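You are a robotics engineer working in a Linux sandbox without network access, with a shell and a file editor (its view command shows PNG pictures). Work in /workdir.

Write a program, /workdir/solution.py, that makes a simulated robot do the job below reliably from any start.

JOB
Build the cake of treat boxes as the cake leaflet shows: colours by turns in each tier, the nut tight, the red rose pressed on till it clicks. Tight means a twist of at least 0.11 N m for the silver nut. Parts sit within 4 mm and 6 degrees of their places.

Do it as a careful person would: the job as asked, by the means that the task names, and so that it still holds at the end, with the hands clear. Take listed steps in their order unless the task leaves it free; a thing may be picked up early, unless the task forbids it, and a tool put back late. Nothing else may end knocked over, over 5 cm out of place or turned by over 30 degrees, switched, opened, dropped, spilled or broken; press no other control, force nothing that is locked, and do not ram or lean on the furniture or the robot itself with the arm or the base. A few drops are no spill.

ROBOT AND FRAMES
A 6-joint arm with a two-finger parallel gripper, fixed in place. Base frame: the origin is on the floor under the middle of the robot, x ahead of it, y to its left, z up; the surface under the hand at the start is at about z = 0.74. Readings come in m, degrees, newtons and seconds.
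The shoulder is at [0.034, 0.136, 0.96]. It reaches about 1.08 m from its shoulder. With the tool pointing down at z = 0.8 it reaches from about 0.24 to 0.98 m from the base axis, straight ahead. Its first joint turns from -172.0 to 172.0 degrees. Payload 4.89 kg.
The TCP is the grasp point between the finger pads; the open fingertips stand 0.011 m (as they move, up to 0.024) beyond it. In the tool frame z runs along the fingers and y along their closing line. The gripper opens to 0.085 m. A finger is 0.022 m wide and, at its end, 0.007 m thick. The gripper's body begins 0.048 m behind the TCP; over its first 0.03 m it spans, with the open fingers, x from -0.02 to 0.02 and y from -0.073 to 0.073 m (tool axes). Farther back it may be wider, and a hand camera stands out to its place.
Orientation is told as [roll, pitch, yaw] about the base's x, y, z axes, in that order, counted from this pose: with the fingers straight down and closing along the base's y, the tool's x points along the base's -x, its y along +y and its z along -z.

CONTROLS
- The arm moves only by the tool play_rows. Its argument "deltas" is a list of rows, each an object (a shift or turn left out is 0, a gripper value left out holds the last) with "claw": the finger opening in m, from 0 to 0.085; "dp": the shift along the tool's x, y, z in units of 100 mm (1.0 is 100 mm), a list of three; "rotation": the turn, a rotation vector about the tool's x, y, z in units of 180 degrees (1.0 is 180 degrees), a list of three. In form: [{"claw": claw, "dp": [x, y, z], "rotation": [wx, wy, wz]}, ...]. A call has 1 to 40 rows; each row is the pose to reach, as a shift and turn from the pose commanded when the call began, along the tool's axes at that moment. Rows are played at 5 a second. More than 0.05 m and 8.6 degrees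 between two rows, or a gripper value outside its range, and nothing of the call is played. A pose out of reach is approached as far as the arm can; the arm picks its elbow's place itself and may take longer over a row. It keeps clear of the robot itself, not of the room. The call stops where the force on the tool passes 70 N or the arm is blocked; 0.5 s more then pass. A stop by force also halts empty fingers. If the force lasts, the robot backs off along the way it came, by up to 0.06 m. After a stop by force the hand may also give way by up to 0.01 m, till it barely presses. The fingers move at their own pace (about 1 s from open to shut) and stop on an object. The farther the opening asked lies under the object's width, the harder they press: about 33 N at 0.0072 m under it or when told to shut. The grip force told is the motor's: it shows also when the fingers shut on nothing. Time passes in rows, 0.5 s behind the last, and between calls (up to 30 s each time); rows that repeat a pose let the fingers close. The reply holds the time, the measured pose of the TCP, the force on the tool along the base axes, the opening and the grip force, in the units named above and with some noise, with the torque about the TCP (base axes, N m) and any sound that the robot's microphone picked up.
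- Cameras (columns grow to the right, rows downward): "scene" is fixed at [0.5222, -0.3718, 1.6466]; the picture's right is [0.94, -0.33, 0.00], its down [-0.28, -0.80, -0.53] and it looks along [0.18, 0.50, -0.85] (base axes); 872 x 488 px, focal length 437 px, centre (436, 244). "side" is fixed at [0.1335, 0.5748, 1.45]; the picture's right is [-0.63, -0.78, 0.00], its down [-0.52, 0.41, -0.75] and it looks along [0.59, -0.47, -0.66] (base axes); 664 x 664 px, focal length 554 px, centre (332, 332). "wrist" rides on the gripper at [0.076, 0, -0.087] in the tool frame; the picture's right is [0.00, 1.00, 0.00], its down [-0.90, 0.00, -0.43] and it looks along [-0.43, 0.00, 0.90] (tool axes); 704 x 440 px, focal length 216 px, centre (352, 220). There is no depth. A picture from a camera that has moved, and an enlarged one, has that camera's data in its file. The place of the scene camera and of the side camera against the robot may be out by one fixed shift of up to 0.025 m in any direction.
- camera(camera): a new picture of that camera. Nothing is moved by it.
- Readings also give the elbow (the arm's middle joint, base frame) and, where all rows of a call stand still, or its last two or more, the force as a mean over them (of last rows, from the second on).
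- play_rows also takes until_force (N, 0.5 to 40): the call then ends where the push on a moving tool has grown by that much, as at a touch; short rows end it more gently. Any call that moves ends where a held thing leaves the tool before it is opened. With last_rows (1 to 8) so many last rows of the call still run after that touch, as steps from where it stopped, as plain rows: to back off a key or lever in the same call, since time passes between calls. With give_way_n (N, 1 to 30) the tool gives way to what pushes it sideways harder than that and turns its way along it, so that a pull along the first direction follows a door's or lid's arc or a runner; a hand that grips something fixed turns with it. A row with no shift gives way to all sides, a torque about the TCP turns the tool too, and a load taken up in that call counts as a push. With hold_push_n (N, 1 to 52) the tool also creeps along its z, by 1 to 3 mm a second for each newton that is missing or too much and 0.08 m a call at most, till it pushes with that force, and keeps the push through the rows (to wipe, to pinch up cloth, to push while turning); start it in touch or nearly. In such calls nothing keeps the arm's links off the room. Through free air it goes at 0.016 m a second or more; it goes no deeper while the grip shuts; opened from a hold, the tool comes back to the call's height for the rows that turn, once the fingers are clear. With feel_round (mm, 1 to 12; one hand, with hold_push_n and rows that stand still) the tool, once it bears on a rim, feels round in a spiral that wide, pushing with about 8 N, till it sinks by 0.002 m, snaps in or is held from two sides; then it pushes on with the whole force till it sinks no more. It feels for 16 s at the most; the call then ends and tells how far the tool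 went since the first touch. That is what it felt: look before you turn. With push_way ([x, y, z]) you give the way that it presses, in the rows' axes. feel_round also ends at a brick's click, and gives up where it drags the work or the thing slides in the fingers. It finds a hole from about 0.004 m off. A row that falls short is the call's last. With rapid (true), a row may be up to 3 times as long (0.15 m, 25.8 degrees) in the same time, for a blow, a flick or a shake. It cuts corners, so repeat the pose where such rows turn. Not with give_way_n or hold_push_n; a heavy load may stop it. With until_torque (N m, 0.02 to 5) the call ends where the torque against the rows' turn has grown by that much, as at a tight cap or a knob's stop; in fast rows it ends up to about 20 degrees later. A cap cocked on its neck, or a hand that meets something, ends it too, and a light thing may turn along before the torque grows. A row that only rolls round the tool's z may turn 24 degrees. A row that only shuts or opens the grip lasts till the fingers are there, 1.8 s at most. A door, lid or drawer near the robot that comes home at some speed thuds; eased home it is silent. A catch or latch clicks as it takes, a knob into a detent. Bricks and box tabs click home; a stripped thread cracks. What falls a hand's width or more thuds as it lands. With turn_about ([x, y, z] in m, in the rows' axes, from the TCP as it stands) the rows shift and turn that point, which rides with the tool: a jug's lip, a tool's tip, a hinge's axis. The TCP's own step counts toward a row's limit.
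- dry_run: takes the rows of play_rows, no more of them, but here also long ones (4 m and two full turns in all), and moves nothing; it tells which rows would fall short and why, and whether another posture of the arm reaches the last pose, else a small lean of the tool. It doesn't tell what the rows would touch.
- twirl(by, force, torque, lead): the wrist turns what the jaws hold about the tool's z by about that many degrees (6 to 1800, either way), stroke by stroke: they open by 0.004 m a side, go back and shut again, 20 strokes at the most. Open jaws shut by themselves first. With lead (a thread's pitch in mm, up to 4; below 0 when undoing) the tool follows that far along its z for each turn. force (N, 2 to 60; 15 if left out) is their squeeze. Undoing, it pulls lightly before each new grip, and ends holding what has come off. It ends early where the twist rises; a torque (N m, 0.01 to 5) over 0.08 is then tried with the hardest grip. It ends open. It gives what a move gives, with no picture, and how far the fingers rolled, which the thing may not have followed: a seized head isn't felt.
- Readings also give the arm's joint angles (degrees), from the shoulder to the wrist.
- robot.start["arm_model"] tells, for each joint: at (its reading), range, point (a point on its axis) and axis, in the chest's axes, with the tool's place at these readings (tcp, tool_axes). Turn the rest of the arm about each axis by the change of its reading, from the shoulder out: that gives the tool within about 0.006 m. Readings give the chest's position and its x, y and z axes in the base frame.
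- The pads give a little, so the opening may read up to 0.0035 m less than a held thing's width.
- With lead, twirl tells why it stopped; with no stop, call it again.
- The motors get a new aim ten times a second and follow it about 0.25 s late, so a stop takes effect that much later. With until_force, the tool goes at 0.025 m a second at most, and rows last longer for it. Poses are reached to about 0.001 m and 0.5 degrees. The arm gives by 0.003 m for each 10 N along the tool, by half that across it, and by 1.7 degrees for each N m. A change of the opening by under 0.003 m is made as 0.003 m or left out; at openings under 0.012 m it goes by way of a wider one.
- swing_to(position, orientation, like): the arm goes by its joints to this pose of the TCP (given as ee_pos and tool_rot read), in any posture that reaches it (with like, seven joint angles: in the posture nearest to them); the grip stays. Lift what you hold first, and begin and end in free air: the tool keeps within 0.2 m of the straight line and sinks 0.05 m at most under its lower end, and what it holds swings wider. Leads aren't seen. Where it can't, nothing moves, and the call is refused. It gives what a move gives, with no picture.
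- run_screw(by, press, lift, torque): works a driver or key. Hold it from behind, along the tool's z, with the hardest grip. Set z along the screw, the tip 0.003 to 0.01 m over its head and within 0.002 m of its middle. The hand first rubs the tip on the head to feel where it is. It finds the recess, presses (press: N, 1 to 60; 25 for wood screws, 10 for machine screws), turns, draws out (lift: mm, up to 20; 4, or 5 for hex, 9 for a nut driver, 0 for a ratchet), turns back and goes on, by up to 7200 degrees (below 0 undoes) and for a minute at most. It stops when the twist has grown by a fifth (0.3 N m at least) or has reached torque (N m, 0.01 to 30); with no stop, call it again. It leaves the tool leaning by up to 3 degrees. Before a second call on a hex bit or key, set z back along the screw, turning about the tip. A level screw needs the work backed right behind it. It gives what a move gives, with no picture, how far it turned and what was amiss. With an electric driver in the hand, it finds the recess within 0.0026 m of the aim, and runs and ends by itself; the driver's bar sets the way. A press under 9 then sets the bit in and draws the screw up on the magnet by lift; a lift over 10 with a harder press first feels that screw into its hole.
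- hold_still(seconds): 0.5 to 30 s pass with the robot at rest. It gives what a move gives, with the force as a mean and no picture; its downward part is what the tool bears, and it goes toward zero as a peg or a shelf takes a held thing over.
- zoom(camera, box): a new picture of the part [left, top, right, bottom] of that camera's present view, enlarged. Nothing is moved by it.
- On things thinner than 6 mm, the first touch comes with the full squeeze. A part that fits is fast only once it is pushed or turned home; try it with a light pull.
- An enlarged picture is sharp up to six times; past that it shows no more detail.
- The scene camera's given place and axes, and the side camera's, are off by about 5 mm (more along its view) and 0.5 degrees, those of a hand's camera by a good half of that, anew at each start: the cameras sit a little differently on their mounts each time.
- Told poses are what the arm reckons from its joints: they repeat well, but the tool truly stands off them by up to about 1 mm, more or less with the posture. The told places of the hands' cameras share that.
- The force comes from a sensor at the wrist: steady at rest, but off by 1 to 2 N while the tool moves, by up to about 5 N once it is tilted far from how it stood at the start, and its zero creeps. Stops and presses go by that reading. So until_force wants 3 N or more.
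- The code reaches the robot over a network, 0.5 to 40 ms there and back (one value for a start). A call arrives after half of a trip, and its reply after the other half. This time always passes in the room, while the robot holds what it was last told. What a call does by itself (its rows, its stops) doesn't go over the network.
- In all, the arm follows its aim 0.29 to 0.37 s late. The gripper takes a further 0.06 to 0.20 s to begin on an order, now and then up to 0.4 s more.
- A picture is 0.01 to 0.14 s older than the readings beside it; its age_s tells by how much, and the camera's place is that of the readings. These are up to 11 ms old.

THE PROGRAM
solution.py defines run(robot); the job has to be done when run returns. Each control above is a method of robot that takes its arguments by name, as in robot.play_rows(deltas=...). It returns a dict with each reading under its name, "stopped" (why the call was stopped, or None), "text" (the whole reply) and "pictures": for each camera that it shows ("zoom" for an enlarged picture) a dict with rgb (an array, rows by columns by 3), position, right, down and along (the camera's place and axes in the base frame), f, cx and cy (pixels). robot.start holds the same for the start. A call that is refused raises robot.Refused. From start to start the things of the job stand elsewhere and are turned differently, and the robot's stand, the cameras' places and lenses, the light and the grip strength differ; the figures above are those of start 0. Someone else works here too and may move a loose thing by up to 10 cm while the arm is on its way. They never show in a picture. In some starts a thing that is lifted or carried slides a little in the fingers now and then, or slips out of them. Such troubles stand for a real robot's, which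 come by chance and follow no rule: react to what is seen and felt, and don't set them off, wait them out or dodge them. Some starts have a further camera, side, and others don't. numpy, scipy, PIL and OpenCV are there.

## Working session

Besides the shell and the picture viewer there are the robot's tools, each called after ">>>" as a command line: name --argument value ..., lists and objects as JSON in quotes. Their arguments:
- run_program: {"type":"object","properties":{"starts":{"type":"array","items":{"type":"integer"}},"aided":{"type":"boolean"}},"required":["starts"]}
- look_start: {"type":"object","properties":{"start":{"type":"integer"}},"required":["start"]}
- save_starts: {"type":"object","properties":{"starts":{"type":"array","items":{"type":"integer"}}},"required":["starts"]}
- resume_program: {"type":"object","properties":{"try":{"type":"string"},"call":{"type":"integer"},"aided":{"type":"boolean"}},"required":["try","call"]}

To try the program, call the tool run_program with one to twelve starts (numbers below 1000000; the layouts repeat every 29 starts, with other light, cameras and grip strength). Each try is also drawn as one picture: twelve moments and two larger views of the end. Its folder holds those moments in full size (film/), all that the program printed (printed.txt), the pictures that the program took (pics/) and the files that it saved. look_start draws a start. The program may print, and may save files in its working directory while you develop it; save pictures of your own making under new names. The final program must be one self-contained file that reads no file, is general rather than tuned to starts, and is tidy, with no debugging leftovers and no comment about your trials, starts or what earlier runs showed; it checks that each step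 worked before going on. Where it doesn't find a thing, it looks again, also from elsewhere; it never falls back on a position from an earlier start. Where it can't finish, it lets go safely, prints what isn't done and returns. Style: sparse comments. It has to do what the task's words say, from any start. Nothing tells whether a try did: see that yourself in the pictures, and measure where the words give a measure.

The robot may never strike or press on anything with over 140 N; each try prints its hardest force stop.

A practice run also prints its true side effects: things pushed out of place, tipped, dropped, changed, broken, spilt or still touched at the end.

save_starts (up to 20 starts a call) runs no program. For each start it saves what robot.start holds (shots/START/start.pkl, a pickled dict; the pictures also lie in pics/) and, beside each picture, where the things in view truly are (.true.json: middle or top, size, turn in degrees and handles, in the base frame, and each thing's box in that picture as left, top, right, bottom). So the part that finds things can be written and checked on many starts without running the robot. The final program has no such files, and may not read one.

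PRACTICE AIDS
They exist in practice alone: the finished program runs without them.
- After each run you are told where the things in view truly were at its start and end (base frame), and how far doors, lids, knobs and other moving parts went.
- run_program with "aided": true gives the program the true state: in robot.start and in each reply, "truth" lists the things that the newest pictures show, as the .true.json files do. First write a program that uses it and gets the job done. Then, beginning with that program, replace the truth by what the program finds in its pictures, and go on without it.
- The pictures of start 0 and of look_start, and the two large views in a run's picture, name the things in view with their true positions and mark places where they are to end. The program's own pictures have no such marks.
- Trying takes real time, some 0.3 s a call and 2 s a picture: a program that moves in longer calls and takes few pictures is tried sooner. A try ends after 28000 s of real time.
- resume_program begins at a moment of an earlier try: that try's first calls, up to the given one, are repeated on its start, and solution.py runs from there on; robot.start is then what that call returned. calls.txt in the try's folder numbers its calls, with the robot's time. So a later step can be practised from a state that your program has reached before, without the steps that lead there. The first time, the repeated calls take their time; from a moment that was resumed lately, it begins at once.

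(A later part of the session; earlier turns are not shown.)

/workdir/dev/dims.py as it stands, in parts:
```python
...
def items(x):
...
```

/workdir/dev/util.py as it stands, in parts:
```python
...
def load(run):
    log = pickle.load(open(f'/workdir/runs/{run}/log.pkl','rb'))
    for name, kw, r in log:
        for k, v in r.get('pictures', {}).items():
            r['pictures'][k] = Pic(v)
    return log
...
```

```bash
cd /workdir; python3 dev/sum.py 022 150 | grep -v "collar"
```

```text
== 022_start68
[100 208s] spot False 0.00 [<large blue box [652.7 248.1 748.9] yaw -180 tilt 0 s 0.31>
[136 266s] spot False 0.00 [<large blue box [654.  249.2 748.9] yaw 178 tilt 0 s 0.00>
[355 835s] stroke True 0.0237 0.4001829235836487
[361 849s] nut <silver nut [798.1  31.5 867.9] yaw -0 tilt 0 s 0.89> [0.88 1.02]
[377 880s] pressed 20 snap [-0.1  0.2 -1.3] [ 0.  -1.3  1.7]
The cake is built.
[380 886s] end, cpu 74
rests [26.1, 68.3, 124.6, 138.2]
== 022_start69
[81 176s] spot False 0.00 [<large pink box [855.6 333.7 749.3] yaw 176 tilt 0 s 0.26>
[117 231s] spot False 0.01 [<large pink box [854.5 334.5 749.3] yaw 175 tilt 0 s 0.01>
[145 276s] STOPPED play_rows stopped in row 5: the held thing left the tool; the commanded pose is now the measured one [0.7904, 0.314, 0.8883] 0.0107
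Trying again: the arm was stopped: stopped in row 5: the held thing left the tool; the commanded pose is now the measured one.
[158 312s] hunt 0 [<large blue box [723.6 315.6 749.1] yaw -173 tilt 0 s 0.97>] []
[200 391s] gripped False 0.0171 [-0.4 -0.6  0.4] lean 15
[202 393s] set aside <large blue box [816.9 412.9 749.3] yaw 180 tilt 0 s 1.00>
[286 553s] check 90 <small cream box [796.7 120.  821.2] yaw 90 tilt 0 s 0.86> misfit 2.1
[313 603s] inspect [0.15 0.08 0.55] [ 0.03 -0.68 -5.09] 0.95
[324 621s] spot True 0.86 [<small green box [ 575.1 -180.4  743.9] yaw 145 tilt 19 s 0.86>
[392 927s] stroke True 0.0232 11.1857780587658
[396 932s] stroke True 0.0235 0.48546120734286474
[402 946s] nut <silver nut [795.9  79.8 867.1] yaw -0 tilt 0 s 0.91> [0.89 1.02]
[418 977s] pressed 20 snap [ 0.4 -0.1 -1.8] [-1.7 -0.5  0. ]
The cake is built.
[421 984s] end, cpu 136
rests [24.9, 67.4, 123.4, 136.5]
== 022_start70
[109 220s] down 4.0 [-0.2  0.   0.9]
[191 358s] check 135 <large pink box [598.9 127.5 775.2] yaw 137 tilt 0 s 0.92> misfit 2.6
[353 820s] stroke True 0.0228 18.790396219174966
[357 824s] stroke True 0.0237 0.2903851554142962
[363 838s] nut <silver nut [646.8  79.1 868.5] yaw -0 tilt 0 s 0.83> [0.85 1.02]
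[379 869s] pressed 20 snap [ 0.2 -0.1 -1.5] [-1.7  0.2  1.8]
The cake is built.
[382 875s] end, cpu 73
rests [25.9, 68.3, 124.8, 136.7]
== 022_start71
[26 73s] spot True 0.86 [<column [584.1 317.7 747.9] yaw -97 tilt 92 s 0.86>
[30 84s] gripped False 0.0172 [0.2 0.9 1.9] lean 30
[32 86s] set aside <column [617.4 343.4 749.4] yaw -90 tilt 0 s 1.00>
[87 199s] inspect [-0.37 -0.63  0.45] [ 0.22 -0.19 -8.03] 0.93
[134 277s] gripped False 0.0168 [1.5 1.  0.5] lean 15
[136 279s] set aside <large pink box [877.4 243.4 749.4] yaw 0 tilt 0 s 1.00>
[205 403s] STOPPED play_rows stopped in row 6: the held thing left the tool; the commanded pose is now the measured one [0.8959, 0.329, 0.8886] 0.0104
Trying again: the arm was stopped: stopped in row 6: the held thing left the tool; the commanded pose is now the measured one.
[218 434s] hunt 0 [<large blue box [819.5 379.  749.2] yaw 170 tilt 0 s 0.80>] []
[288 581s] inspect [0.1  0.05 0.35] [ 0.11 -0.54 -4.25] 0.87
[305 612s] inspect [0.14 0.01 0.34] [-0.15 -0.79 -5.73] 0.84
[333 656s] spot True 0.80 [<small green box [ 572.5 -221.7  744.2] yaw -150 tilt 22 s 0.80>
[401 951s] stroke True 0.0236 0.4547108402444272
[407 965s] nut <silver nut [796.6  30.2 867.6] yaw 2 tilt 0 s 0.87> [0.87 1.02]
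[411 974s] spot True 0.94 [<red rose [575.3  47.8 753.1] yaw 176 tilt 88 s 0.94>
[415 986s] gripped False 0.0308 [1.1 1.7 2.1] lean 45
[417 988s] set aside <red rose [617.4  83.4 749.4] yaw -150 tilt 0 s 1.00>
[439 1029s] pressed 20 snap [ 0.3 -0.2 -1.5] [ 0.  -0.6  1.3]
The cake is built.
[442 1036s] end, cpu 162
rests [25.3, 67.9, 124.5, 136.6]
== 022_start72
[173 347s] gripped False 0.0173 [-0.5 -1.6  1.2] lean 15
[175 349s] set aside <large blue box [817.8 413.4 749.4] yaw 180 tilt 0 s 1.00>
[365 871s] stroke True 0.0233 13.738351594265986
[369 876s] stroke True 0.0235 0.4383112863874093
[375 890s] nut <silver nut [797.   80.4 867.3] yaw -0 tilt 0 s 0.83> [0.82 1.02]
[379 899s] spot True 0.93 [<red rose [580.7 106.4 753.2] yaw 180 tilt 88 s 0.93>
[383 911s] gripped False 0.03 [ 0.3 -2.4  3. ] lean 43
[385 913s] set aside <red rose [617.8 113.4 749.4] yaw -120 tilt 0 s 1.00>
[407 954s] pressed 20 snap [-0.2  0.  -1.5] [-1.2 -1.   2.9]
The cake is built.
[410 960s] end, cpu 89
rests [25.2, 67.7, 124.3, 137.4]
== 022_start73
[285 555s] spot True 0.96 [<small green box [ 489.  -311.9  750.5] yaw 19 tilt 22 s 0.96>
[354 866s] stroke True 0.0232 13.044676459701133
[358 872s] stroke True 0.0235 1.1449710330673033
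[364 885s] nut <silver nut [697.9 -19.6 868.5] yaw 1 tilt 0 s 0.91> [0.9  1.02]
[380 916s] pressed 20 snap [-0.1  0.3 -1.6] [0.5 0.5 1.5]
The cake is built.
[383 922s] end, cpu 132
rests [25.9, 68.3, 124.7, 136.7]
== 022_start88
[51 128s] inspect [ 6.63 -0.49 -6.66] [-0.16 -5.97 -0.85] 0.91
[240 475s] inspect [ 0.18 -0.01  0.32] [-0.11 -0.57 -4.28] 0.89
[240 475s] down 3.1 [ 0.8 -0.1  1.4]
[281 541s] inspect [-0.22  0.37  0.45] [ 0.4   0.01 -7.87] 0.92
[281 541s] down 5.5 [0.1 0.  0.5]
[333 635s] spot True 0.82 [<silver nut [531.  -38.8 744.3] yaw -81 tilt 42 s 0.82>
[337 646s] gripped False 0.0237 [ 0.  -0.9  1.5] lean 18
[339 648s] set aside <silver nut [567.  -26.7 749. ] yaw 180 tilt 0 s 1.00>
[376 875s] stroke True 0.0228 0.395543775160014
[382 888s] nut <silver nut [746.1 -19.5 867.3] yaw -0 tilt 0 s 0.88> [0.86 1.02]
[398 919s] pressed 20 snap [ 0.   0.5 -1. ] [ 0.  -0.4  1.8]
The cake is built.
[401 925s] end, cpu 96
rests [25.3, 67.8, 123.4, 136.4]
== 022_start89
[160 315s] down 8.7 [-0.3  0.5  3.6]
[166 324s] down 3.1 [0.4 0.4 0.4]
[171 330s] down 10.1 [0.2 0.8 0.5]
Trying again: the large pink box does not sit in its place.
[172 331s] set aside <large pink box [728.7 -76.3 749.4] yaw 120 tilt 0 s 1.00>
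[184 358s] check 270 <large blue box [645.9 -37.1 775.3] yaw -91 tilt 0 s 0.77> misfit 2.1
[196 377s] stock missing [] odd [<silver nut [432.8 -21.2 744.4] yaw -78 tilt 43 s 0.81>] 
[234 478s] check 270 <large blue box [646.  -37.1 775.1] yaw -91 tilt 0 s 0.88> misfit 2.1
[234 478s] check 360 <large blue box [716.4  32.4 775.2] yaw 1 tilt 0 s 0.96> misfit 2.1
[335 660s] inspect [0.19 0.   0.39] [-0.03 -0.6  -4.11] 0.96
[368 724s] spot True 0.86 [<silver nut [433.  -20.7 745.6] yaw 173 tilt 43 s 0.86>
[372 733s] gripped False 0.0228 [-0.1  0.7  0.1] lean 2
[374 735s] set aside <silver nut [468.7 -76.3 749.4] yaw 150 tilt 0 s 1.00>
[411 967s] stroke True 0.0232 7.905409213374132
[415 972s] stroke True 0.0237 0.7054354922426131
[421 985s] nut <silver nut [647.7  31.1 868.1] yaw -1 tilt 0 s 0.81> [0.86 1.02]
[437 1015s] pressed 20 snap [ 0.   0.2 -1.5] [-0.2  0.1  1.1]
The cake is built.
[440 1021s] end, cpu 140
rests [26.1, 68.1, 124.9, 136.7]
```

View /workdir/runs/022_start71/film.png

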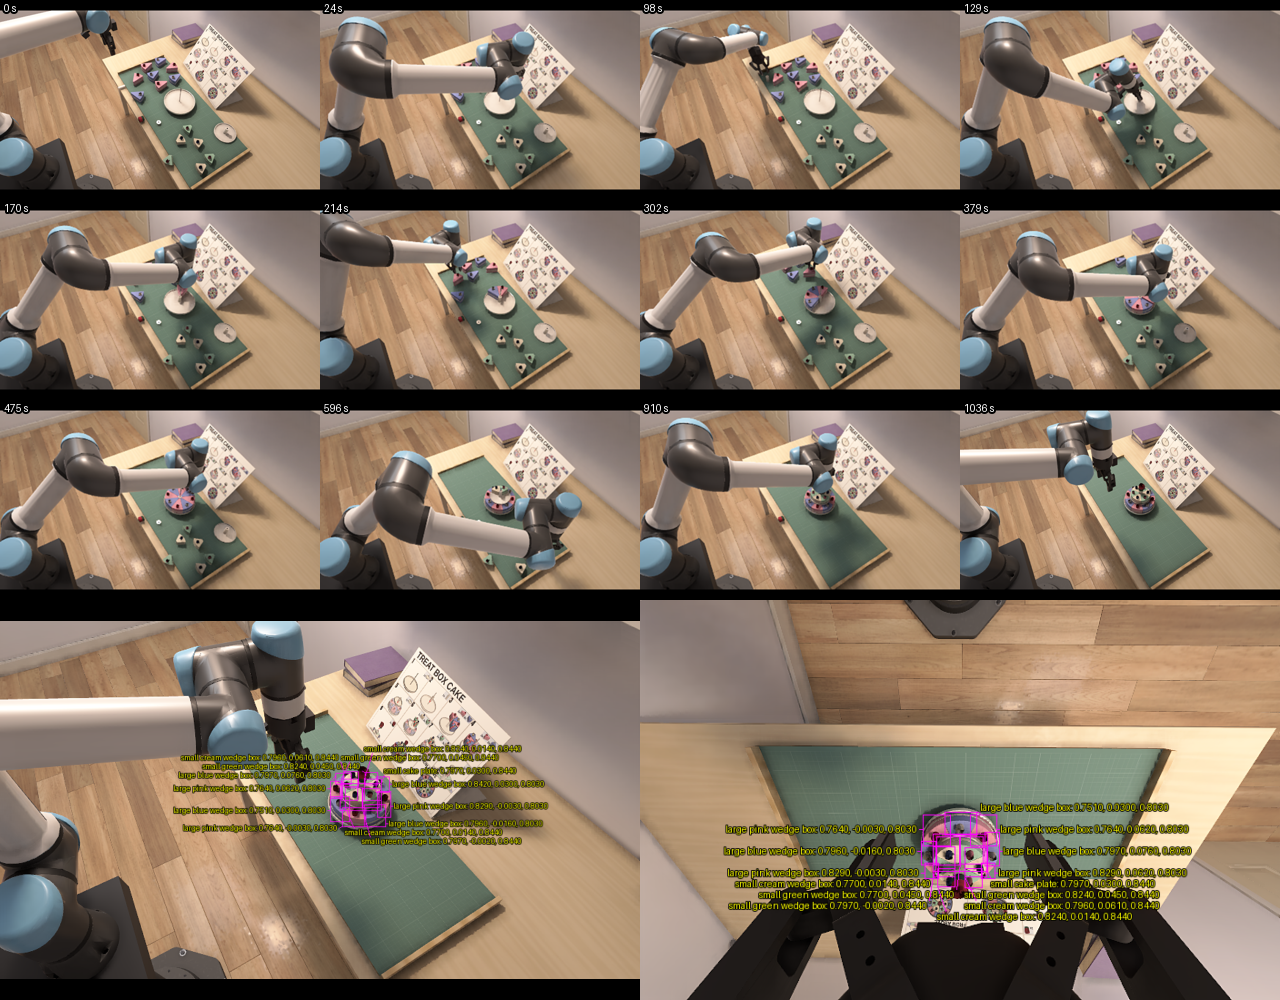

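```bash
cd /workdir && cat > dev/t_tw.py <<'EOF'
import sys,glob,pickle
for d in sorted(glob.glob(f'/workdir/runs/{sys.argv[1]}*')):
    log=pickle.load(open(d+'/log.pkl','rb')); out=[]
    for i,(n,k,r) in enumerate(log):
        if 'until_torque' in k: out.append('[%d] before %.3f at stop %.3f | %s'%(i,log[i-1][2]['moment'][2],r['moment'][2],(r['stopped'] or '')[:110]))
        if n=='twirl' and r['stopped']: out.append('twirl: '+r['stopped'][:200])
    print(d[-11:],*out,sep='\n   ')
EOF
python3 dev/t_tw.py 022 | head -50
```

```text
022_start68
   twirl: the twist at the wrist rose to the torque asked for
   [355] before 0.000 at stop -0.090 | stopped in row 3: the torque grew by the amount asked; the commanded pose is now the measured one
022_start69
   twirl: the twist at the wrist rose to the torque asked for
   [392] before -0.010 at stop -0.080 | stopped in row 24: the torque grew by the amount asked; the commanded pose is now the measured one
   [396] before -0.010 at stop -0.120 | stopped in row 3: the torque grew by the amount asked; the commanded pose is now the measured one
022_start70
   twirl: the twist at the wrist rose to the torque asked for
   [353] before 0.010 at stop -0.020 | stopped in row 39: the torque grew by the amount asked; the commanded pose is now the measured one
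   [357] before 0.000 at stop -0.080 | stopped in row 3: the torque grew by the amount asked; the commanded pose is now the measured one
022_start71
   twirl: the twist at the wrist rose to the torque asked for
   [401] before -0.020 at stop -0.060 | stopped in row 3: the torque grew by the amount asked; the commanded pose is now the measured one
022_start72
   twirl: the twist at the wrist rose to the torque asked for
   [365] before 0.000 at stop -0.030 | stopped in row 29: the torque grew by the amount asked; the commanded pose is now the measured one
   [369] before 0.000 at stop -0.100 | stopped in row 3: the torque grew by the amount asked; the commanded pose is now the measured one
022_start73
   twirl: the twist at the wrist rose to the torque asked for
   [354] before 0.000 at stop -0.040 | stopped in row 28: the torque grew by the amount asked; the commanded pose is now the measured one
   [358] before 0.000 at stop -0.090 | stopped in row 4: the torque grew by the amount asked; the commanded pose is now the measured one
022_start88
   twirl: the twist at the wrist rose to the torque asked for
   [376] before 0.000 at stop -0.090 | stopped in row 3: the torque grew by the amount asked; the commanded pose is now the measured one
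022_start89
   twirl: the twist at the wrist rose to the torque asked for
   [411] before -0.020 at stop -0.040 | stopped in row 18: the torque grew by the amount asked; the commanded pose is now the measured one
   [415] before 0.020 at stop -0.070 | stopped in row 3: the torque grew by the amount asked; the commanded pose is now the measured one
```

```bash
cd /workdir && sed -n '400,404p' runs/022_start71/calls.txt | cut -c1-160; cp solution.py dev/sol_022.py; cat > solution.py <<'EOF'
import numpy as np
def run(robot):
    out=open('out.txt','w')
    r=robot.play_rows(deltas=[{"claw":0.0}])
    r=robot.hold_still(seconds=1.0); y0=r['tool_rot'][2]
    print('gripped',r['width'],r['moment'],file=out)
    for k in range(14):
        row={"rotation":[0,0,0.25/180]}
        r=robot.play_rows(deltas=[row]*4)
        print('asked %.2f turned %.2f'%(0.25*(k+1),r['tool_rot'][2]-y0),r['moment'],r.get('heard'),file=out)
    out.close()
EOF
```

```text
400 950.0 s play_rows
401 951.0 s play_rows
402 952.1 s play_rows
403 953.6 s play_rows
404 958.3 s play_rows
```

>>> resume_program --try "022_start71" --call 402

```text
start 71: the program ran to its end; ended at 975 s after 16 calls; force stops 0; side effects: tc nut is still touched; picture: runs/023_start71/film.png
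truly, at the start (base frame, m): cake column middle [0.563, 0.319, 0.749], turned 88.0 degrees; small cake plate middle [0.897, -0.244, 0.775], turned 111.0 degrees; large blue wedge box middle [0.878, 0.193, 0.777], turned -173.0 degrees; large pink wedge box middle [0.774, 0.191, 0.777], turned 171.0 degrees; large blue wedge box middle [0.61, 0.19, 0.777], turned -48.0 degrees; large pink wedge box middle [0.904, 0.284, 0.777], turned -1.0 degrees; large blue wedge box middle [0.774, 0.285, 0.777], turned -170.0 degrees; large pink wedge box middle [0.663, 0.308, 0.777], turned 35.0 degrees; large blue wedge box middle [0.878, 0.375, 0.777], turned 171.0 degrees; large pink wedge box middle [0.774, 0.376, 0.777], turned -177.0 degrees; small green wedge box middle [0.74, -0.135, 0.772], turned -173.0 degrees; small cream wedge box middle [0.74, -0.224, 0.772], turned 171.0 degrees; small green wedge box middle [0.74, -0.311, 0.772], turned -177.0 degrees; small cream wedge box middle [0.669, -0.166, 0.772], turned 2.0 degrees; small green wedge box middle [0.571, -0.221, 0.769], turned -147.0 degrees; small cream wedge box middle [0.677, -0.326, 0.772], turned 176.0 degrees
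truly, at the end (base frame, m): cake column middle [0.797, 0.03, 0.797], turned 85.0 degrees; small cake plate middle [0.797, 0.03, 0.844], turned 121.0 degrees; large blue wedge box middle [0.797, 0.076, 0.803], turned 90.0 degrees; large pink wedge box middle [0.829, 0.062, 0.803], turned 45.0 degrees; large blue wedge box middle [0.751, 0.03, 0.803], turned 180.0 degrees; large pink wedge box middle [0.763, -0.003, 0.803], turned -136.0 degrees; large blue wedge box middle [0.796, -0.016, 0.803], turned -90.0 degrees; large pink wedge box middle [0.764, 0.062, 0.803], turned 135.0 degrees; large blue wedge box middle [0.842, 0.03, 0.803], turned 0.0 degrees; large pink wedge box middle [0.829, -0.003, 0.803], turned -45.0 degrees; small green wedge box middle [0.824, 0.045, 0.844], turned 30.0 degrees; small cream wedge box middle [0.77, 0.014, 0.844], turned -150.0 degrees; small green wedge box middle [0.77, 0.045, 0.844], turned 149.0 degrees; small cream wedge box middle [0.796, 0.061, 0.844], turned 89.0 degrees; small green wedge box middle [0.797, -0.002, 0.844], turned -90.0 degrees; small cream wedge box middle [0.824, 0.014, 0.844], turned -31.0 degrees
```

```bash
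cd /workdir && cat runs/023_start71/out.txt
```

```text
gripped 0.0236 [0.02, -0.01, -0.02]
asked 0.25 turned 0.00 [0.03, 0.03, -0.01] None
asked 0.50 turned -0.40 [0.01, -0.01, 0.03] None
asked 0.75 turned -0.40 [0.0, 0.03, 0.01] None
asked 1.00 turned -0.90 [0.01, 0.11, 0.03] None
asked 1.25 turned -0.90 [0.0, 0.02, 0.01] None
asked 1.50 turned -1.30 [-0.04, 0.04, 0.02] None
asked 1.75 turned -1.40 [0.03, 0.02, 0.02] None
asked 2.00 turned -1.80 [-0.02, 0.1, 0.04] None
asked 2.25 turned -1.80 [0.01, 0.06, 0.01] None
asked 2.50 turned -2.20 [0.0, 0.04, 0.02] None
asked 2.75 turned -2.30 [-0.04, 0.09, 0.02] None
asked 3.00 turned -2.70 [0.0, 0.11, 0.03] None
asked 3.25 turned -3.10 [0.01, 0.03, 0.03] None
asked 3.50 turned -3.20 [0.06, 0.08, 0.01] None
```

```bash
cd /workdir && cat > solution.py <<'EOF'
import numpy as np, cv2
def run(robot):
    out=open('out.txt','w',buffering=1)
    y0=robot.start['tool_rot'][2]
    def home(r):
        r=robot.play_rows(deltas=[{"claw":0.0356}])
        return robot.play_rows(deltas=[{"rotation":[0,0,(r['tool_rot'][2]-y0)/180*t]} for t in (0.34,0.67,1,1,1)])
    def pic(name):
        p=robot.zoom(camera='wrist',box=[292,235,412,310])['pictures']['zoom']
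        cv2.imwrite(name+'.png',np.ascontiguousarray(p['rgb'][...,::-1]))
    pic('a')
    r=robot.play_rows(deltas=[{"claw":0.0}])
    for k in range(16):
        r=robot.play_rows(deltas=[{"rotation":[0,0,0.25/180]}]*4)
    print('static turned %.2f'%(r['tool_rot'][2]-y0),r['moment'],file=out)
    r=home(r); pic('b')
    for tq in (0.06,0.10,0.12,0.14,0.16,0.18,0.20,0.22):
        r=robot.play_rows(deltas=[{"claw":0.0}]); m=r['moment']
        r=robot.play_rows(deltas=[{"rotation":[0,0,a/180]} for a in np.arange(1,21)*0.5],until_torque=tq)
        print(tq,'turned %.1f'%(r['tool_rot'][2]-y0),m,r['moment'],(r['stopped'] or '')[:20],r.get('heard'),file=out)
        r=home(r); pic('t%02d'%(tq*100))
EOF
```

```text
(no output)
```

>>> resume_program --try "022_start71" --call 402

```text
start 71: the program ran to its end; ended at 1032 s after 61 calls; force stops 0; side effects: none; picture: runs/024_start71/film.png
truly, at the start (base frame, m): cake column middle [0.563, 0.319, 0.749], turned 88.0 degrees; small cake plate middle [0.897, -0.244, 0.775], turned 111.0 degrees; large blue wedge box middle [0.878, 0.193, 0.777], turned -173.0 degrees; large pink wedge box middle [0.774, 0.191, 0.777], turned 171.0 degrees; large blue wedge box middle [0.61, 0.19, 0.777], turned -48.0 degrees; large pink wedge box middle [0.904, 0.284, 0.777], turned -1.0 degrees; large blue wedge box middle [0.774, 0.285, 0.777], turned -170.0 degrees; large pink wedge box middle [0.663, 0.308, 0.777], turned 35.0 degrees; large blue wedge box middle [0.878, 0.375, 0.777], turned 171.0 degrees; large pink wedge box middle [0.774, 0.376, 0.777], turned -177.0 degrees; small green wedge box middle [0.74, -0.135, 0.772], turned -173.0 degrees; small cream wedge box middle [0.74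, -0.224, 0.772], turned 171.0 degrees; small green wedge box middle [0.74, -0.311, 0.772], turned -177.0 degrees; small cream wedge box middle [0.669, -0.166, 0.772], turned 2.0 degrees; small green wedge box middle [0.571, -0.221, 0.769], turned -147.0 degrees; small cream wedge box middle [0.677, -0.326, 0.772], turned 176.0 degrees
truly, at the end (base frame, m): small cake plate middle [0.797, 0.03, 0.844], turned 121.0 degrees; large blue wedge box middle [0.797, 0.076, 0.803], turned 90.0 degrees; large pink wedge box middle [0.829, 0.062, 0.803], turned 45.0 degrees; large blue wedge box middle [0.751, 0.03, 0.803], turned 180.0 degrees; large pink wedge box middle [0.763, -0.003, 0.803], turned -136.0 degrees; large blue wedge box middle [0.796, -0.016, 0.803], turned -90.0 degrees; large pink wedge box middle [0.764, 0.062, 0.803], turned 135.0 degrees; large blue wedge box middle [0.842, 0.03, 0.803], turned 0.0 degrees; large pink wedge box middle [0.829, -0.003, 0.803], turned -45.0 degrees; small green wedge box middle [0.824, 0.045, 0.844], turned 29.0 degrees; small cream wedge box middle [0.77, 0.014, 0.844], turned -151.0 degrees; small green wedge box middle [0.77, 0.045, 0.844], turned 149.0 degrees; small cream wedge box middle [0.796, 0.061, 0.844], turned 89.0 degrees; small green wedge box middle [0.797, -0.002, 0.844], turned -91.0 degrees; small cream wedge box middle [0.823, 0.014, 0.844], turned -31.0 degrees; silver nut middle [0.797, 0.03, 0.875], turned -85.0 degrees
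```

```bash
cd /workdir && cat runs/024_start71/out.txt; python3 - <<'EOF'
import cv2,numpy as np
ims=[cv2.imread(f'/workdir/runs/024_start71/{n}.png') for n in ('a','b','t14','t22')]
cv2.imwrite('/workdir/pics/m.png',np.vstack([np.hstack(ims[:2]),np.hstack(ims[2:])]))
EOF
```

```text
static turned -3.60 [0.0, 0.09, 0.02]
0.06 turned -0.4 [0.01, 0.06, -0.01] [-0.05, 0.03, -0.04] stopped in row 2: th None
0.1 turned -0.5 [0.0, -0.02, 0.0] [-0.07, 0.12, -0.11] stopped in row 4: th None
0.12 turned -3.8 [-0.04, 0.03, -0.02] [0.02, 0.06, -0.11] stopped in row 10: t None
0.14 turned -3.3 [-0.08, 0.21, 0.0] [0.01, 0.13, -0.04] stopped in row 9: th None
0.16 turned -0.5 [0.05, 0.08, 0.0] [0.04, 0.07, -0.02] stopped in row 3: th None
0.18 turned -4.6 [0.03, 0.06, 0.01] [0.04, 0.07, -0.05] stopped in row 11: t None
0.2 turned -0.7 [-0.07, 0.07, -0.01] [-0.11, 0.08, -0.15] stopped in row 4: th None
0.22 turned -2.0 [-0.03, 0.09, -0.01] [0.0, 0.04, -0.03] stopped in row 5: th None
```

View /workdir/pics/m.png

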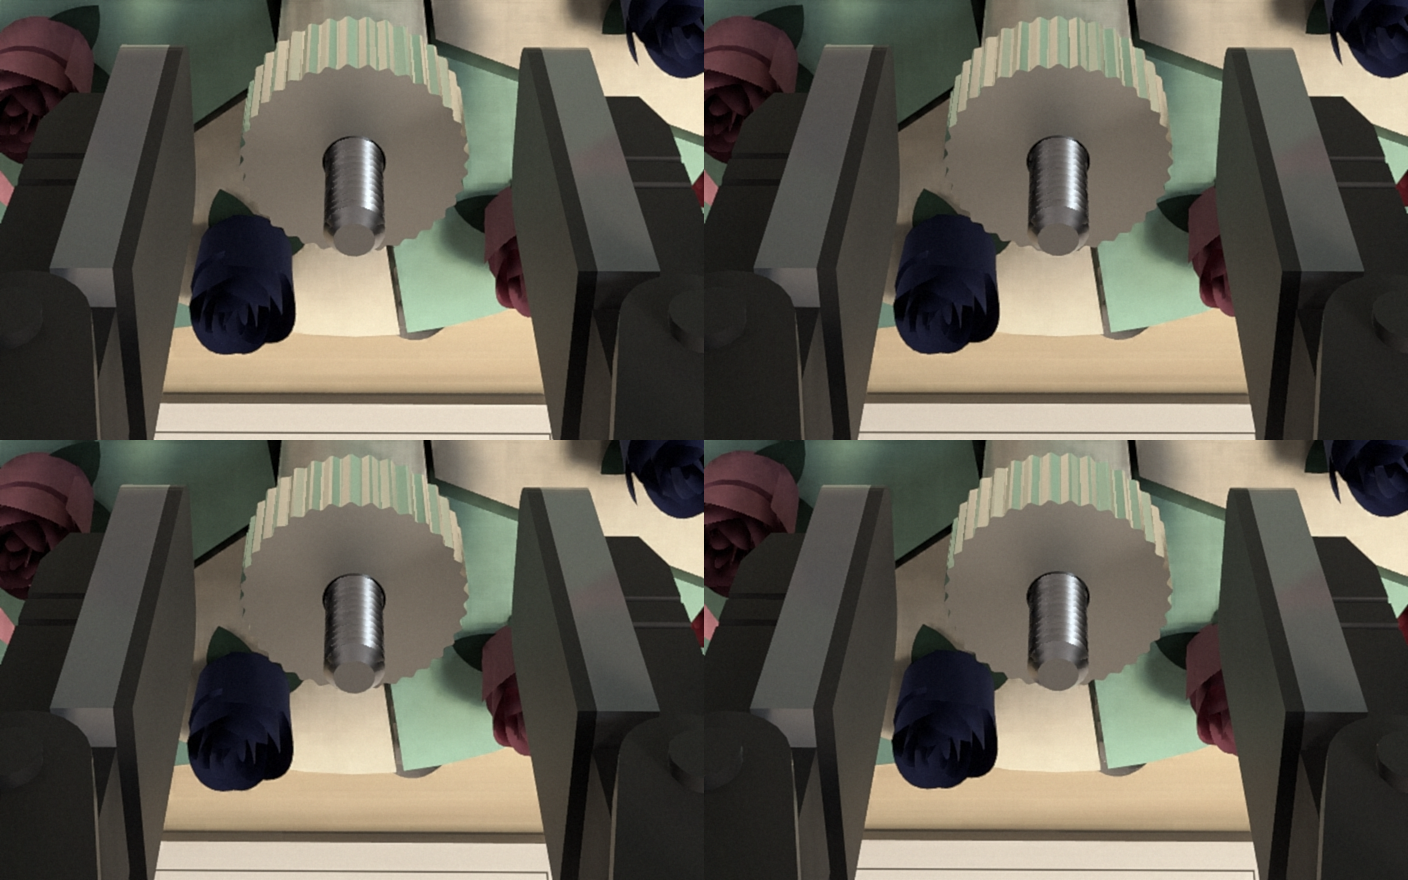

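```bash
cd /workdir && python3 - <<'EOF'
import pickle
log=pickle.load(open('runs/022_start71/log.pkl','rb'))
for i in range(388,404):
    n,k,r=log[i]
    print(i,n,{a:(len(b) if a=='deltas' else b) for a,b in k.items()},r.get('clock'),r.get('ee_pos'),r.get('tool_rot'),r.get('moment'),r.get('width'))
    if n=='twirl': print('    ',r['text'].replace('\n',' | ')[:900])
EOF
```

```text
388 play_rows {'deltas': 16} 767.3 [0.7901, 0.063, 0.9709] [0.4, -14.8, -80.2] [-0.1, 0.0, -0.02] 0.0852
389 zoom {'camera': 'wrist', 'box': [217, 79, 486, 248]} None None None None None
390 play_rows {'deltas': 29} 773.9 [0.7911, -0.0035, 0.9712] [0.1, -14.5, 80.1] [-0.01, 0.09, 0.01] 0.0852
391 zoom {'camera': 'wrist', 'box': [218, 81, 485, 248]} None None None None None
392 play_rows {'deltas': 18} 779.2 [0.7967, 0.0307, 0.9317] [0.4, -0.2, -8.0] [-0.06, 0.0, -0.01] 0.0356
393 play_rows {'deltas': 11, 'until_force': 4} 782.1 [0.7973, 0.0296, 0.8961] [0.0, 0.1, -8.5] [-0.12, 0.09, 0.01] 0.0356
394 twirl {'by': 900, 'force': 15, 'lead': 1.0, 'torque': 0.08} 845.5 [0.797, 0.0297, 0.8945] [0.1, 0.8, -8.2] [-0.13, 0.0, -0.02] 0.0352
     clock: 845.5 | ee_pos: [0.797, 0.0297, 0.8945] | tool_rot: [0.1, 0.8, -8.2] | contact_force: [0.0, 0.9, 0.2] | mean force: [0.04, 0.73, 0.23] | moment: [-0.13, 0.0, -0.02] | width: 0.0352 | gripper_force: 0.1 | joint angles: [-8.2, 39.0, 0.0, 73.9, 112.1, 89.9, 0.0] | elbow: [0.326, -0.031, 1.29] | chest position: [-0.0, -0.0, 0.9601] | chest axes: [[1.0, 0.0, 0.0], [0.0, 1.0, 0.0], [0.0, 0.0, 1.0]] | fingers rolled: 900.0 | strokes: 7
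395 play_rows {'deltas': 2} 846.6 [0.7968, 0.0298, 0.8953] [-0.1, 0.3, -8.2] [0.0, 0.02, -0.02] 0.0352
396 twirl {'by': 900, 'force': 15, 'lead': 1.0, 'torque': 0.08} 909.6 [0.7969, 0.0298, 0.8954] [0.1, 0.7, -8.1] [-0.06, 0.08, -0.01] 0.0356
     clock: 909.6 | ee_pos: [0.7969, 0.0298, 0.8954] | tool_rot: [0.1, 0.7, -8.1] | contact_force: [0.5, 0.3, 0.6] | mean force: [0.44, 0.36, 0.5] | moment: [-0.06, 0.08, -0.01] | width: 0.0356 | gripper_force: 0.0 | joint angles: [-8.2, 38.9, 0.0, 73.9, 112.1, 89.9, -0.1] | elbow: [0.3249, -0.031, 1.2911] | chest position: [-0.0, -0.0, 0.9601] | chest axes: [[1.0, 0.0, 0.0], [0.0, 1.0, 0.0], [0.0, 0.0, 1.0]] | fingers rolled: 900.0 | strokes: 7
397 play_rows {'deltas': 2} 910.6 [0.7971, 0.0296, 0.8965] [-0.1, 0.2, -8.1] [-0.06, 0.06, -0.02] 0.0356
398 twirl {'by': 900, 'force': 15, 'lead': 1.0, 'torque': 0.08} 947.2 [0.7971, 0.0298, 0.896] [-0.5, -0.1, -17.8] [0.08, 0.02, -0.02] 0.0352
     clock: 947.2 | ee_pos: [0.7971, 0.0298, 0.896] | tool_rot: [-0.5, -0.1, -17.8] | contact_force: [0.1, -0.5, -0.3] | mean force: [0.21, -0.47, -0.05] | moment: [0.08, 0.02, -0.02] | width: 0.0352 | gripper_force: 0.0 | joint angles: [-8.0, 38.6, 0.0, 74.5, 113.1, 90.5, 9.8] | elbow: [0.324, -0.0299, 1.292] | chest position: [-0.0, -0.0, 0.9601] | chest axes: [[1.0, 0.0, 0.0], [0.0, 1.0, 0.0], [0.0, 0.0, 1.0]] | fingers rolled: 351.0 | strokes: 5 | stopped: the twist at the wrist rose to the torque asked for
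399 play_rows {'deltas': 3} 948.5 [0.7969, 0.0299, 0.896] [-0.2, -0.1, -8.1] [0.0, 0.03, -0.02] 0.0352
400 play_rows {'deltas': 1} 950.0 [0.7969, 0.0299, 0.896] [-0.2, -0.1, -8.2] [-0.04, 0.07, -0.02] 0.0236
401 play_rows {'deltas': 40, 'until_torque': 0.14} 951.0 [0.7969, 0.0298, 0.896] [0.0, 0.1, -8.6] [0.01, 0.07, -0.06] 0.0236
402 play_rows {'deltas': 1} 952.1 [0.7969, 0.0298, 0.8961] [0.0, 0.1, -8.6] [0.0, 0.05, -0.02] 0.0356
403 play_rows {'deltas': 4} 953.6 [0.7968, 0.0298, 0.9311] [0.0, 0.1, -8.1] [-0.07, 0.07, -0.01] 0.0356
```

```bash
cd /workdir && cat > solution.py <<'EOF'
import numpy as np, cv2
def run(robot):
    out=open('out.txt','w',buffering=1)
    y0=robot.start['tool_rot'][2]
    def home(r):
        r=robot.play_rows(deltas=[{"claw":0.0356}])
        a=(r['tool_rot'][2]-y0)
        return robot.play_rows(deltas=[{"rotation":[0,0,a/180*t]} for t in (0.25,0.5,0.75,1,1,1)])
    def pic():
        t=robot.zoom(camera='wrist',box=[232,198,472,348])['truth']
        t=t['things'] if isinstance(t,dict) else t
        return [(x['name'][:11],x['yaw'])+((x['centre'][2],) if 'nut' in x['name'] else ()) for x in t if 'nut' in x['name'] or 'green' in x['name'] or 'plate' in x['name']]
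    print(pic(),file=out)
    r=robot.twirl(by=200,force=15,lead=1.0)
    print(r['stopped'],r['fingers rolled'] if 'fingers rolled' in r else '',file=out)
    r=home(r); print(pic(),file=out)
    for k in range(14):
        r=robot.play_rows(deltas=[{"claw":0.0}]); M=[]
        for j in range(3):
            r=robot.play_rows(deltas=[{"rotation":[0,0,8/180]}]); M.append(r['moment'][2])
            if r.get('heard'): M.append(r['heard'])
        a=r['tool_rot'][2]-y0
        r=home(r); print(M,'tool %.1f'%a,pic(),file=out)
EOF
```

```text
(no output)
```

>>> resume_program --try "022_start71" --call 397 --aided true

```text
start 71: the program ran to its end; ended at 1031 s after 103 calls; force stops 0; side effects: none; picture: runs/025_start71/film.png
truly, at the start (base frame, m): cake column middle [0.563, 0.319, 0.749], turned 88.0 degrees; small cake plate middle [0.897, -0.244, 0.775], turned 111.0 degrees; large blue wedge box middle [0.878, 0.193, 0.777], turned -173.0 degrees; large pink wedge box middle [0.774, 0.191, 0.777], turned 171.0 degrees; large blue wedge box middle [0.61, 0.19, 0.777], turned -48.0 degrees; large pink wedge box middle [0.904, 0.284, 0.777], turned -1.0 degrees; large blue wedge box middle [0.774, 0.285, 0.777], turned -170.0 degrees; large pink wedge box middle [0.663, 0.308, 0.777], turned 35.0 degrees; large blue wedge box middle [0.878, 0.375, 0.777], turned 171.0 degrees; large pink wedge box middle [0.774, 0.376, 0.777], turned -177.0 degrees; small green wedge box middle [0.74, -0.135, 0.772], turned -173.0 degrees; small cream wedge box middle [0.74, -0.224, 0.772], turned 171.0 degrees; small green wedge box middle [0.74, -0.311, 0.772], turned -177.0 degrees; small cream wedge box middle [0.669, -0.166, 0.772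], turned 2.0 degrees; small green wedge box middle [0.571, -0.221, 0.769], turned -147.0 degrees; small cream wedge box middle [0.677, -0.326, 0.772], turned 176.0 degrees
truly, at the end (base frame, m): cake column middle [0.796, 0.03, 0.797], turned 37.0 degrees; small cake plate middle [0.796, 0.03, 0.844], turned 73.0 degrees; large blue wedge box middle [0.831, 0.061, 0.803], turned 42.0 degrees; large pink wedge box middle [0.842, 0.027, 0.803], turned -4.0 degrees; large blue wedge box middle [0.766, 0.065, 0.803], turned 131.0 degrees; large pink wedge box middle [0.75, 0.033, 0.803], turned 176.0 degrees; large blue wedge box middle [0.762, 0.0, 0.803], turned -139.0 degrees; large pink wedge box middle [0.798, 0.076, 0.803], turned 86.0 degrees; large blue wedge box middle [0.827, -0.004, 0.803], turned -48.0 degrees; large pink wedge box middle [0.793, -0.016, 0.803], turned -93.0 degrees; small green wedge box middle [0.825, 0.02, 0.844], turned -19.0 degrees; small cream wedge box middle [0.767, 0.04, 0.844], turned 161.0 degrees; small green wedge box middle [0.79, 0.06, 0.844], turned 101.0 degrees; small cream wedge box middle [0.819, 0.051, 0.844], turned 40.0 degrees; small green wedge box middle [0.773, 0.009, 0.844], turned -139.0 degrees; small cream wedge box middle [0.802, 0.0, 0.844], turned -79.0 degrees
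```

```bash
cd /workdir && cat runs/025_start71/out.txt
```

```text
[('small cake ', 122.0), ('small green', 30.0), ('small green', 149.0), ('small green', -90.0)]
None 200.0
[('small cake ', 122.0), ('small green', 30.0), ('small green', 149.0), ('small green', -90.0)]
[0.02, 0.02, 0.02] tool -24.2 [('small cake ', 122.0), ('small green', 30.0), ('small green', 149.0), ('small green', -90.0)]
[0.0, 0.01, 0.02] tool -24.0 [('small cake ', 122.0), ('small green', 30.0), ('small green', 149.0), ('small green', -90.0)]
[0.01, 0.02, 0.0] tool -24.1 [('small cake ', 122.0), ('small green', 30.0), ('small green', 149.0), ('small green', -90.0)]
[0.01, 0.01, 0.03] tool -24.0 [('small cake ', 122.0), ('small green', 30.0), ('small green', 149.0), ('small green', -90.0)]
[0.01, 0.02, 0.0] tool -23.9 [('small cake ', 122.0), ('small green', 30.0), ('small green', 149.0), ('small green', -90.0)]
[0.01, 0.0, 0.02] tool -24.0 [('small cake ', 122.0), ('small green', 30.0), ('small green', 149.0), ('small green', -90.0)]
[0.03, 0.04, 0.07] tool -23.7 [('small cake ', 121.0), ('small green', 30.0), ('small green', 149.0), ('small green', -90.0)]
[0.16, 0.21, 0.23] tool -23.3 [('small cake ', 121.0), ('small green', 30.0), ('small green', 149.0), ('small green', -90.0)]
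[0.22, 0.3, 0.29] tool -23.3 [('small cake ', 114.0), ('small green', 22.0), ('small green', 142.0), ('small green', -98.0)]
[0.22, 0.06, 0.27] tool -23.3 [('small cake ', 113.0), ('small green', 21.0), ('small green', 140.0), ('small green', -99.0)]
[0.31, 0.27, 0.21] tool -23.5 [('small cake ', 100.0), ('small green', 8.0), ('small green', 128.0), ('small green', -112.0)]
[0.31, 0.25, 0.22] tool -23.4 [('small cake ', 87.0), ('small green', -5.0), ('small green', 114.0), ('small green', -125.0)]
[0.21, 0.08, 0.27] tool -23.1 [('small cake ', 85.0), ('small green', -7.0), ('small green', 113.0), ('small green', -126.0)]
[0.26, 0.29, 0.21] tool -23.6 [('small cake ', 73.0), ('small green', -19.0), ('small green', 101.0), ('small green', -139.0)]
```

```bash
cd /workdir && cat > solution.py <<'EOF'
import numpy as np, cv2
def run(robot):
    out=open('out.txt','w',buffering=1)
    y0=robot.start['tool_rot'][2]
    def home(r):
        r=robot.play_rows(deltas=[{"claw":0.0356}])
        a=(r['tool_rot'][2]-y0)
        return robot.play_rows(deltas=[{"rotation":[0,0,a/180*t]} for t in (0.25,0.5,0.75,1,1,1)])
    for k in range(3):
        r=robot.play_rows(deltas=[{"claw":0.0}]); M=[r['moment'][2],'|']
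        for j in range(4):
            r=robot.play_rows(deltas=[{"rotation":[0,0,4/180]}]); M.append(r['moment'][2])
        M.append('held')
        for j in range(2): M.append(robot.hold_still(seconds=0.5)['moment'][2])
        a=r['tool_rot'][2]-y0
        r=home(r); print(M,'tool %.1f'%a,file=out)
EOF
```

```text
(no output)
```

>>> resume_program --try "022_start71" --call 402

```text
start 71: the program ran to its end; ended at 982 s after 27 calls; force stops 0; side effects: none; picture: runs/026_start71/film.png
truly, at the start (base frame, m): cake column middle [0.563, 0.319, 0.749], turned 88.0 degrees; small cake plate middle [0.897, -0.244, 0.775], turned 111.0 degrees; large blue wedge box middle [0.878, 0.193, 0.777], turned -173.0 degrees; large pink wedge box middle [0.774, 0.191, 0.777], turned 171.0 degrees; large blue wedge box middle [0.61, 0.19, 0.777], turned -48.0 degrees; large pink wedge box middle [0.904, 0.284, 0.777], turned -1.0 degrees; large blue wedge box middle [0.774, 0.285, 0.777], turned -170.0 degrees; large pink wedge box middle [0.663, 0.308, 0.777], turned 35.0 degrees; large blue wedge box middle [0.878, 0.375, 0.777], turned 171.0 degrees; large pink wedge box middle [0.774, 0.376, 0.777], turned -177.0 degrees; small green wedge box middle [0.74, -0.135, 0.772], turned -173.0 degrees; small cream wedge box middle [0.74, -0.224, 0.772], turned 171.0 degrees; small green wedge box middle [0.74, -0.311, 0.772], turned -177.0 degrees; small cream wedge box middle [0.669, -0.166, 0.772], turned 2.0 degrees; small green wedge box middle [0.571, -0.221, 0.769], turned -147.0 degrees; small cream wedge box middle [0.677, -0.326, 0.772], turned 176.0 degrees
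truly, at the end (base frame, m): small cake plate middle [0.797, 0.029, 0.844], turned 121.0 degrees; large blue wedge box middle [0.797, 0.076, 0.803], turned 89.0 degrees; large pink wedge box middle [0.829, 0.062, 0.803], turned 44.0 degrees; large blue wedge box middle [0.751, 0.03, 0.803], turned 179.0 degrees; large pink wedge box middle [0.763, -0.003, 0.803], turned -136.0 degrees; large blue wedge box middle [0.796, -0.016, 0.803], turned -91.0 degrees; large pink wedge box middle [0.764, 0.062, 0.803], turned 134.0 degrees; large blue wedge box middle [0.842, 0.03, 0.803], turned 0.0 degrees; large pink wedge box middle [0.829, -0.004, 0.803], turned -46.0 degrees; small green wedge box middle [0.824, 0.045, 0.844], turned 29.0 degrees; small cream wedge box middle [0.77, 0.014, 0.844], turned -151.0 degrees; small green wedge box middle [0.77, 0.045, 0.844], turned 149.0 degrees; small cream wedge box middle [0.796, 0.061, 0.844], turned 88.0 degrees; small green wedge box middle [0.796, -0.002, 0.844], turned -91.0 degrees; small cream wedge box middle [0.823, 0.014, 0.844], turned -31.0 degrees; silver nut middle [0.797, 0.03, 0.875], turned -98.0 degrees
```

>>> resume_program --try "022_start70" --call 358

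```text
start 70: the program ran to its end; ended at 854 s after 27 calls; force stops 0; side effects: none; picture: runs/027_start70/film.png
truly, at the start (base frame, m): cake column middle [0.446, 0.307, 0.771], turned -4.0 degrees; small cake plate middle [0.704, -0.102, 0.775], turned -90.0 degrees; large blue wedge box middle [0.728, 0.243, 0.777], turned -173.0 degrees; large pink wedge box middle [0.624, 0.241, 0.777], turned 171.0 degrees; large blue wedge box middle [0.52, 0.242, 0.777], turned -177.0 degrees; large pink wedge box middle [0.728, 0.333, 0.777], turned 176.0 degrees; large blue wedge box middle [0.624, 0.335, 0.777], turned -170.0 degrees; large pink wedge box middle [0.461, 0.397, 0.777], turned -75.0 degrees; large blue wedge box middle [0.763, 0.435, 0.777], turned 64.0 degrees; large pink wedge box middle [0.624, 0.426, 0.777], turned -177.0 degrees; small green wedge box middle [0.59, -0.085, 0.772], turned -173.0 degrees; small cream wedge box middle [0.634, -0.215, 0.772], turned -71.0 degrees; small green wedge box middle [0.681, -0.282, 0.772], turned -90.0 degrees; small cream wedge box middle [0.505, -0.085, 0.772], turned 176.0 degrees; small green wedge box middle [0.519, -0.156, 0.772], turned -85.0 degrees; small cream wedge box middle [0.522, -0.248, 0.772], turned 9.0 degrees
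truly, at the end (base frame, m): cake column middle [0.647, 0.08, 0.797], turned -32.0 degrees; small cake plate middle [0.646, 0.08, 0.844], turned -83.0 degrees; large blue wedge box middle [0.651, 0.126, 0.803], turned 87.0 degrees; large pink wedge box middle [0.682, 0.11, 0.803], turned 41.0 degrees; large blue wedge box middle [0.601, 0.083, 0.803], turned 176.0 degrees; large pink wedge box middle [0.618, 0.116, 0.803], turned 133.0 degrees; large blue wedge box middle [0.643, 0.034, 0.803], turned -95.0 degrees; large pink wedge box middle [0.612, 0.05, 0.803], turned -140.0 degrees; large blue wedge box middle [0.693, 0.076, 0.803], turned -4.0 degrees; large pink wedge box middle [0.677, 0.045, 0.803], turned -50.0 degrees; small green wedge box middle [0.674, 0.093, 0.844], turned 25.0 degrees; small cream wedge box middle [0.619, 0.066, 0.844], turned -155.0 degrees; small green wedge box middle [0.644, 0.048, 0.844], turned -95.0 degrees; small cream wedge box middle [0.649, 0.11, 0.844], turned 85.0 degrees; small green wedge box middle [0.621, 0.097, 0.844], turned 145.0 degrees; small cream wedge box middle [0.672, 0.062, 0.844], turned -35.0 degrees
```

>>> resume_program --try "022_start68" --call 356

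```text
start 68: the program ran to its end; ended at 867 s after 27 calls; force stops 0; side effects: none; picture: runs/028_start68/film.png
truly, at the start (base frame, m): cake column middle [0.649, 0.113, 0.771], turned 15.0 degrees; small cake plate middle [0.874, -0.257, 0.775], turned 53.0 degrees; large blue wedge box middle [0.878, 0.193, 0.777], turned -173.0 degrees; large pink wedge box middle [0.778, 0.188, 0.777], turned 59.0 degrees; large blue wedge box middle [0.674, 0.247, 0.777], turned 180.0 degrees; large pink wedge box middle [0.878, 0.284, 0.777], turned 176.0 degrees; large blue wedge box middle [0.774, 0.286, 0.777], turned -170.0 degrees; large pink wedge box middle [0.657, 0.339, 0.777], turned -82.0 degrees; large blue wedge box middle [0.878, 0.375, 0.777], turned 171.0 degrees; large pink wedge box middle [0.774, 0.377, 0.777], turned -177.0 degrees; small green wedge box middle [0.74, -0.134, 0.772], turned -173.0 degrees; small cream wedge box middle [0.751, -0.229, 0.772], turned -80.0 degrees; small green wedge box middle [0.726, -0.305, 0.772], turned -110.0 degrees; small cream wedge box middle [0.648, -0.076, 0.772], turned -24.0 degrees; small green wedge box middle [0.585, -0.181, 0.772], turned -7.0 degrees; small cream wedge box middle [0.589, -0.292, 0.772], turned -79.0 degrees
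truly, at the end (base frame, m): cake column middle [0.797, 0.03, 0.797], turned 7.0 degrees; small cake plate middle [0.797, 0.031, 0.844], turned 72.0 degrees; large blue wedge box middle [0.798, 0.076, 0.803], turned 89.0 degrees; large pink wedge box middle [0.83, 0.063, 0.803], turned 44.0 degrees; large blue wedge box middle [0.796, -0.016, 0.803], turned -91.0 degrees; large pink wedge box middle [0.765, 0.063, 0.803], turned 134.0 degrees; large blue wedge box middle [0.751, 0.031, 0.803], turned 179.0 degrees; large pink wedge box middle [0.764, -0.002, 0.803], turned -136.0 degrees; large blue wedge box middle [0.843, 0.03, 0.803], turned -1.0 degrees; large pink wedge box middle [0.829, -0.003, 0.803], turned -46.0 degrees; small green wedge box middle [0.824, 0.046, 0.844], turned 29.0 degrees; small cream wedge box middle [0.77, 0.015, 0.844], turned -151.0 degrees; small green wedge box middle [0.796, 0.0, 0.844], turned -91.0 degrees; small cream wedge box middle [0.797, 0.062, 0.844], turned 88.0 degrees; small green wedge box middle [0.77, 0.047, 0.844], turned 149.0 degrees; small cream wedge box middle [0.824, 0.014, 0.844], turned -32.0 degrees
```

```bash
cd /workdir; tail runs/026_start71/out.txt runs/027_start70/out.txt runs/028_start68/out.txt
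```

```text
==> runs/026_start71/out.txt <==
[-0.01, '|', 0.07, 0.1, 0.11, 0.17, 'held', 0.07, 0.05] tool -15.7
[0.0, '|', 0.22, 0.22, 0.26, 0.31, 'held', 0.14, 0.09] tool -15.2
[-0.02, '|', 0.18, 0.11, 0.17, 0.3, 'held', 0.16, 0.09] tool -15.2

==> runs/027_start70/out.txt <==
[0.01, '|', 0.17, 0.21, 0.17, 0.11, 'held', 0.06, 0.02] tool -15.5
[-0.02, '|', 0.26, 0.26, 0.25, 0.22, 'held', 0.19, 0.12] tool -15.5
[0.0, '|', 0.07, 0.1, 0.21, 0.25, 'held', 0.16, 0.09] tool -15.6

==> runs/028_start68/out.txt <==
[0.0, '|', 0.12, 0.15, 0.17, 0.18, 'held', 0.08, 0.05] tool -15.5
[-0.02, '|', 0.2, 0.28, 0.31, 0.31, 'held', 0.12, 0.1] tool -15.5
[0.01, '|', 0.19, 0.14, 0.15, 0.3, 'held', 0.15, 0.11] tool -15.7
```

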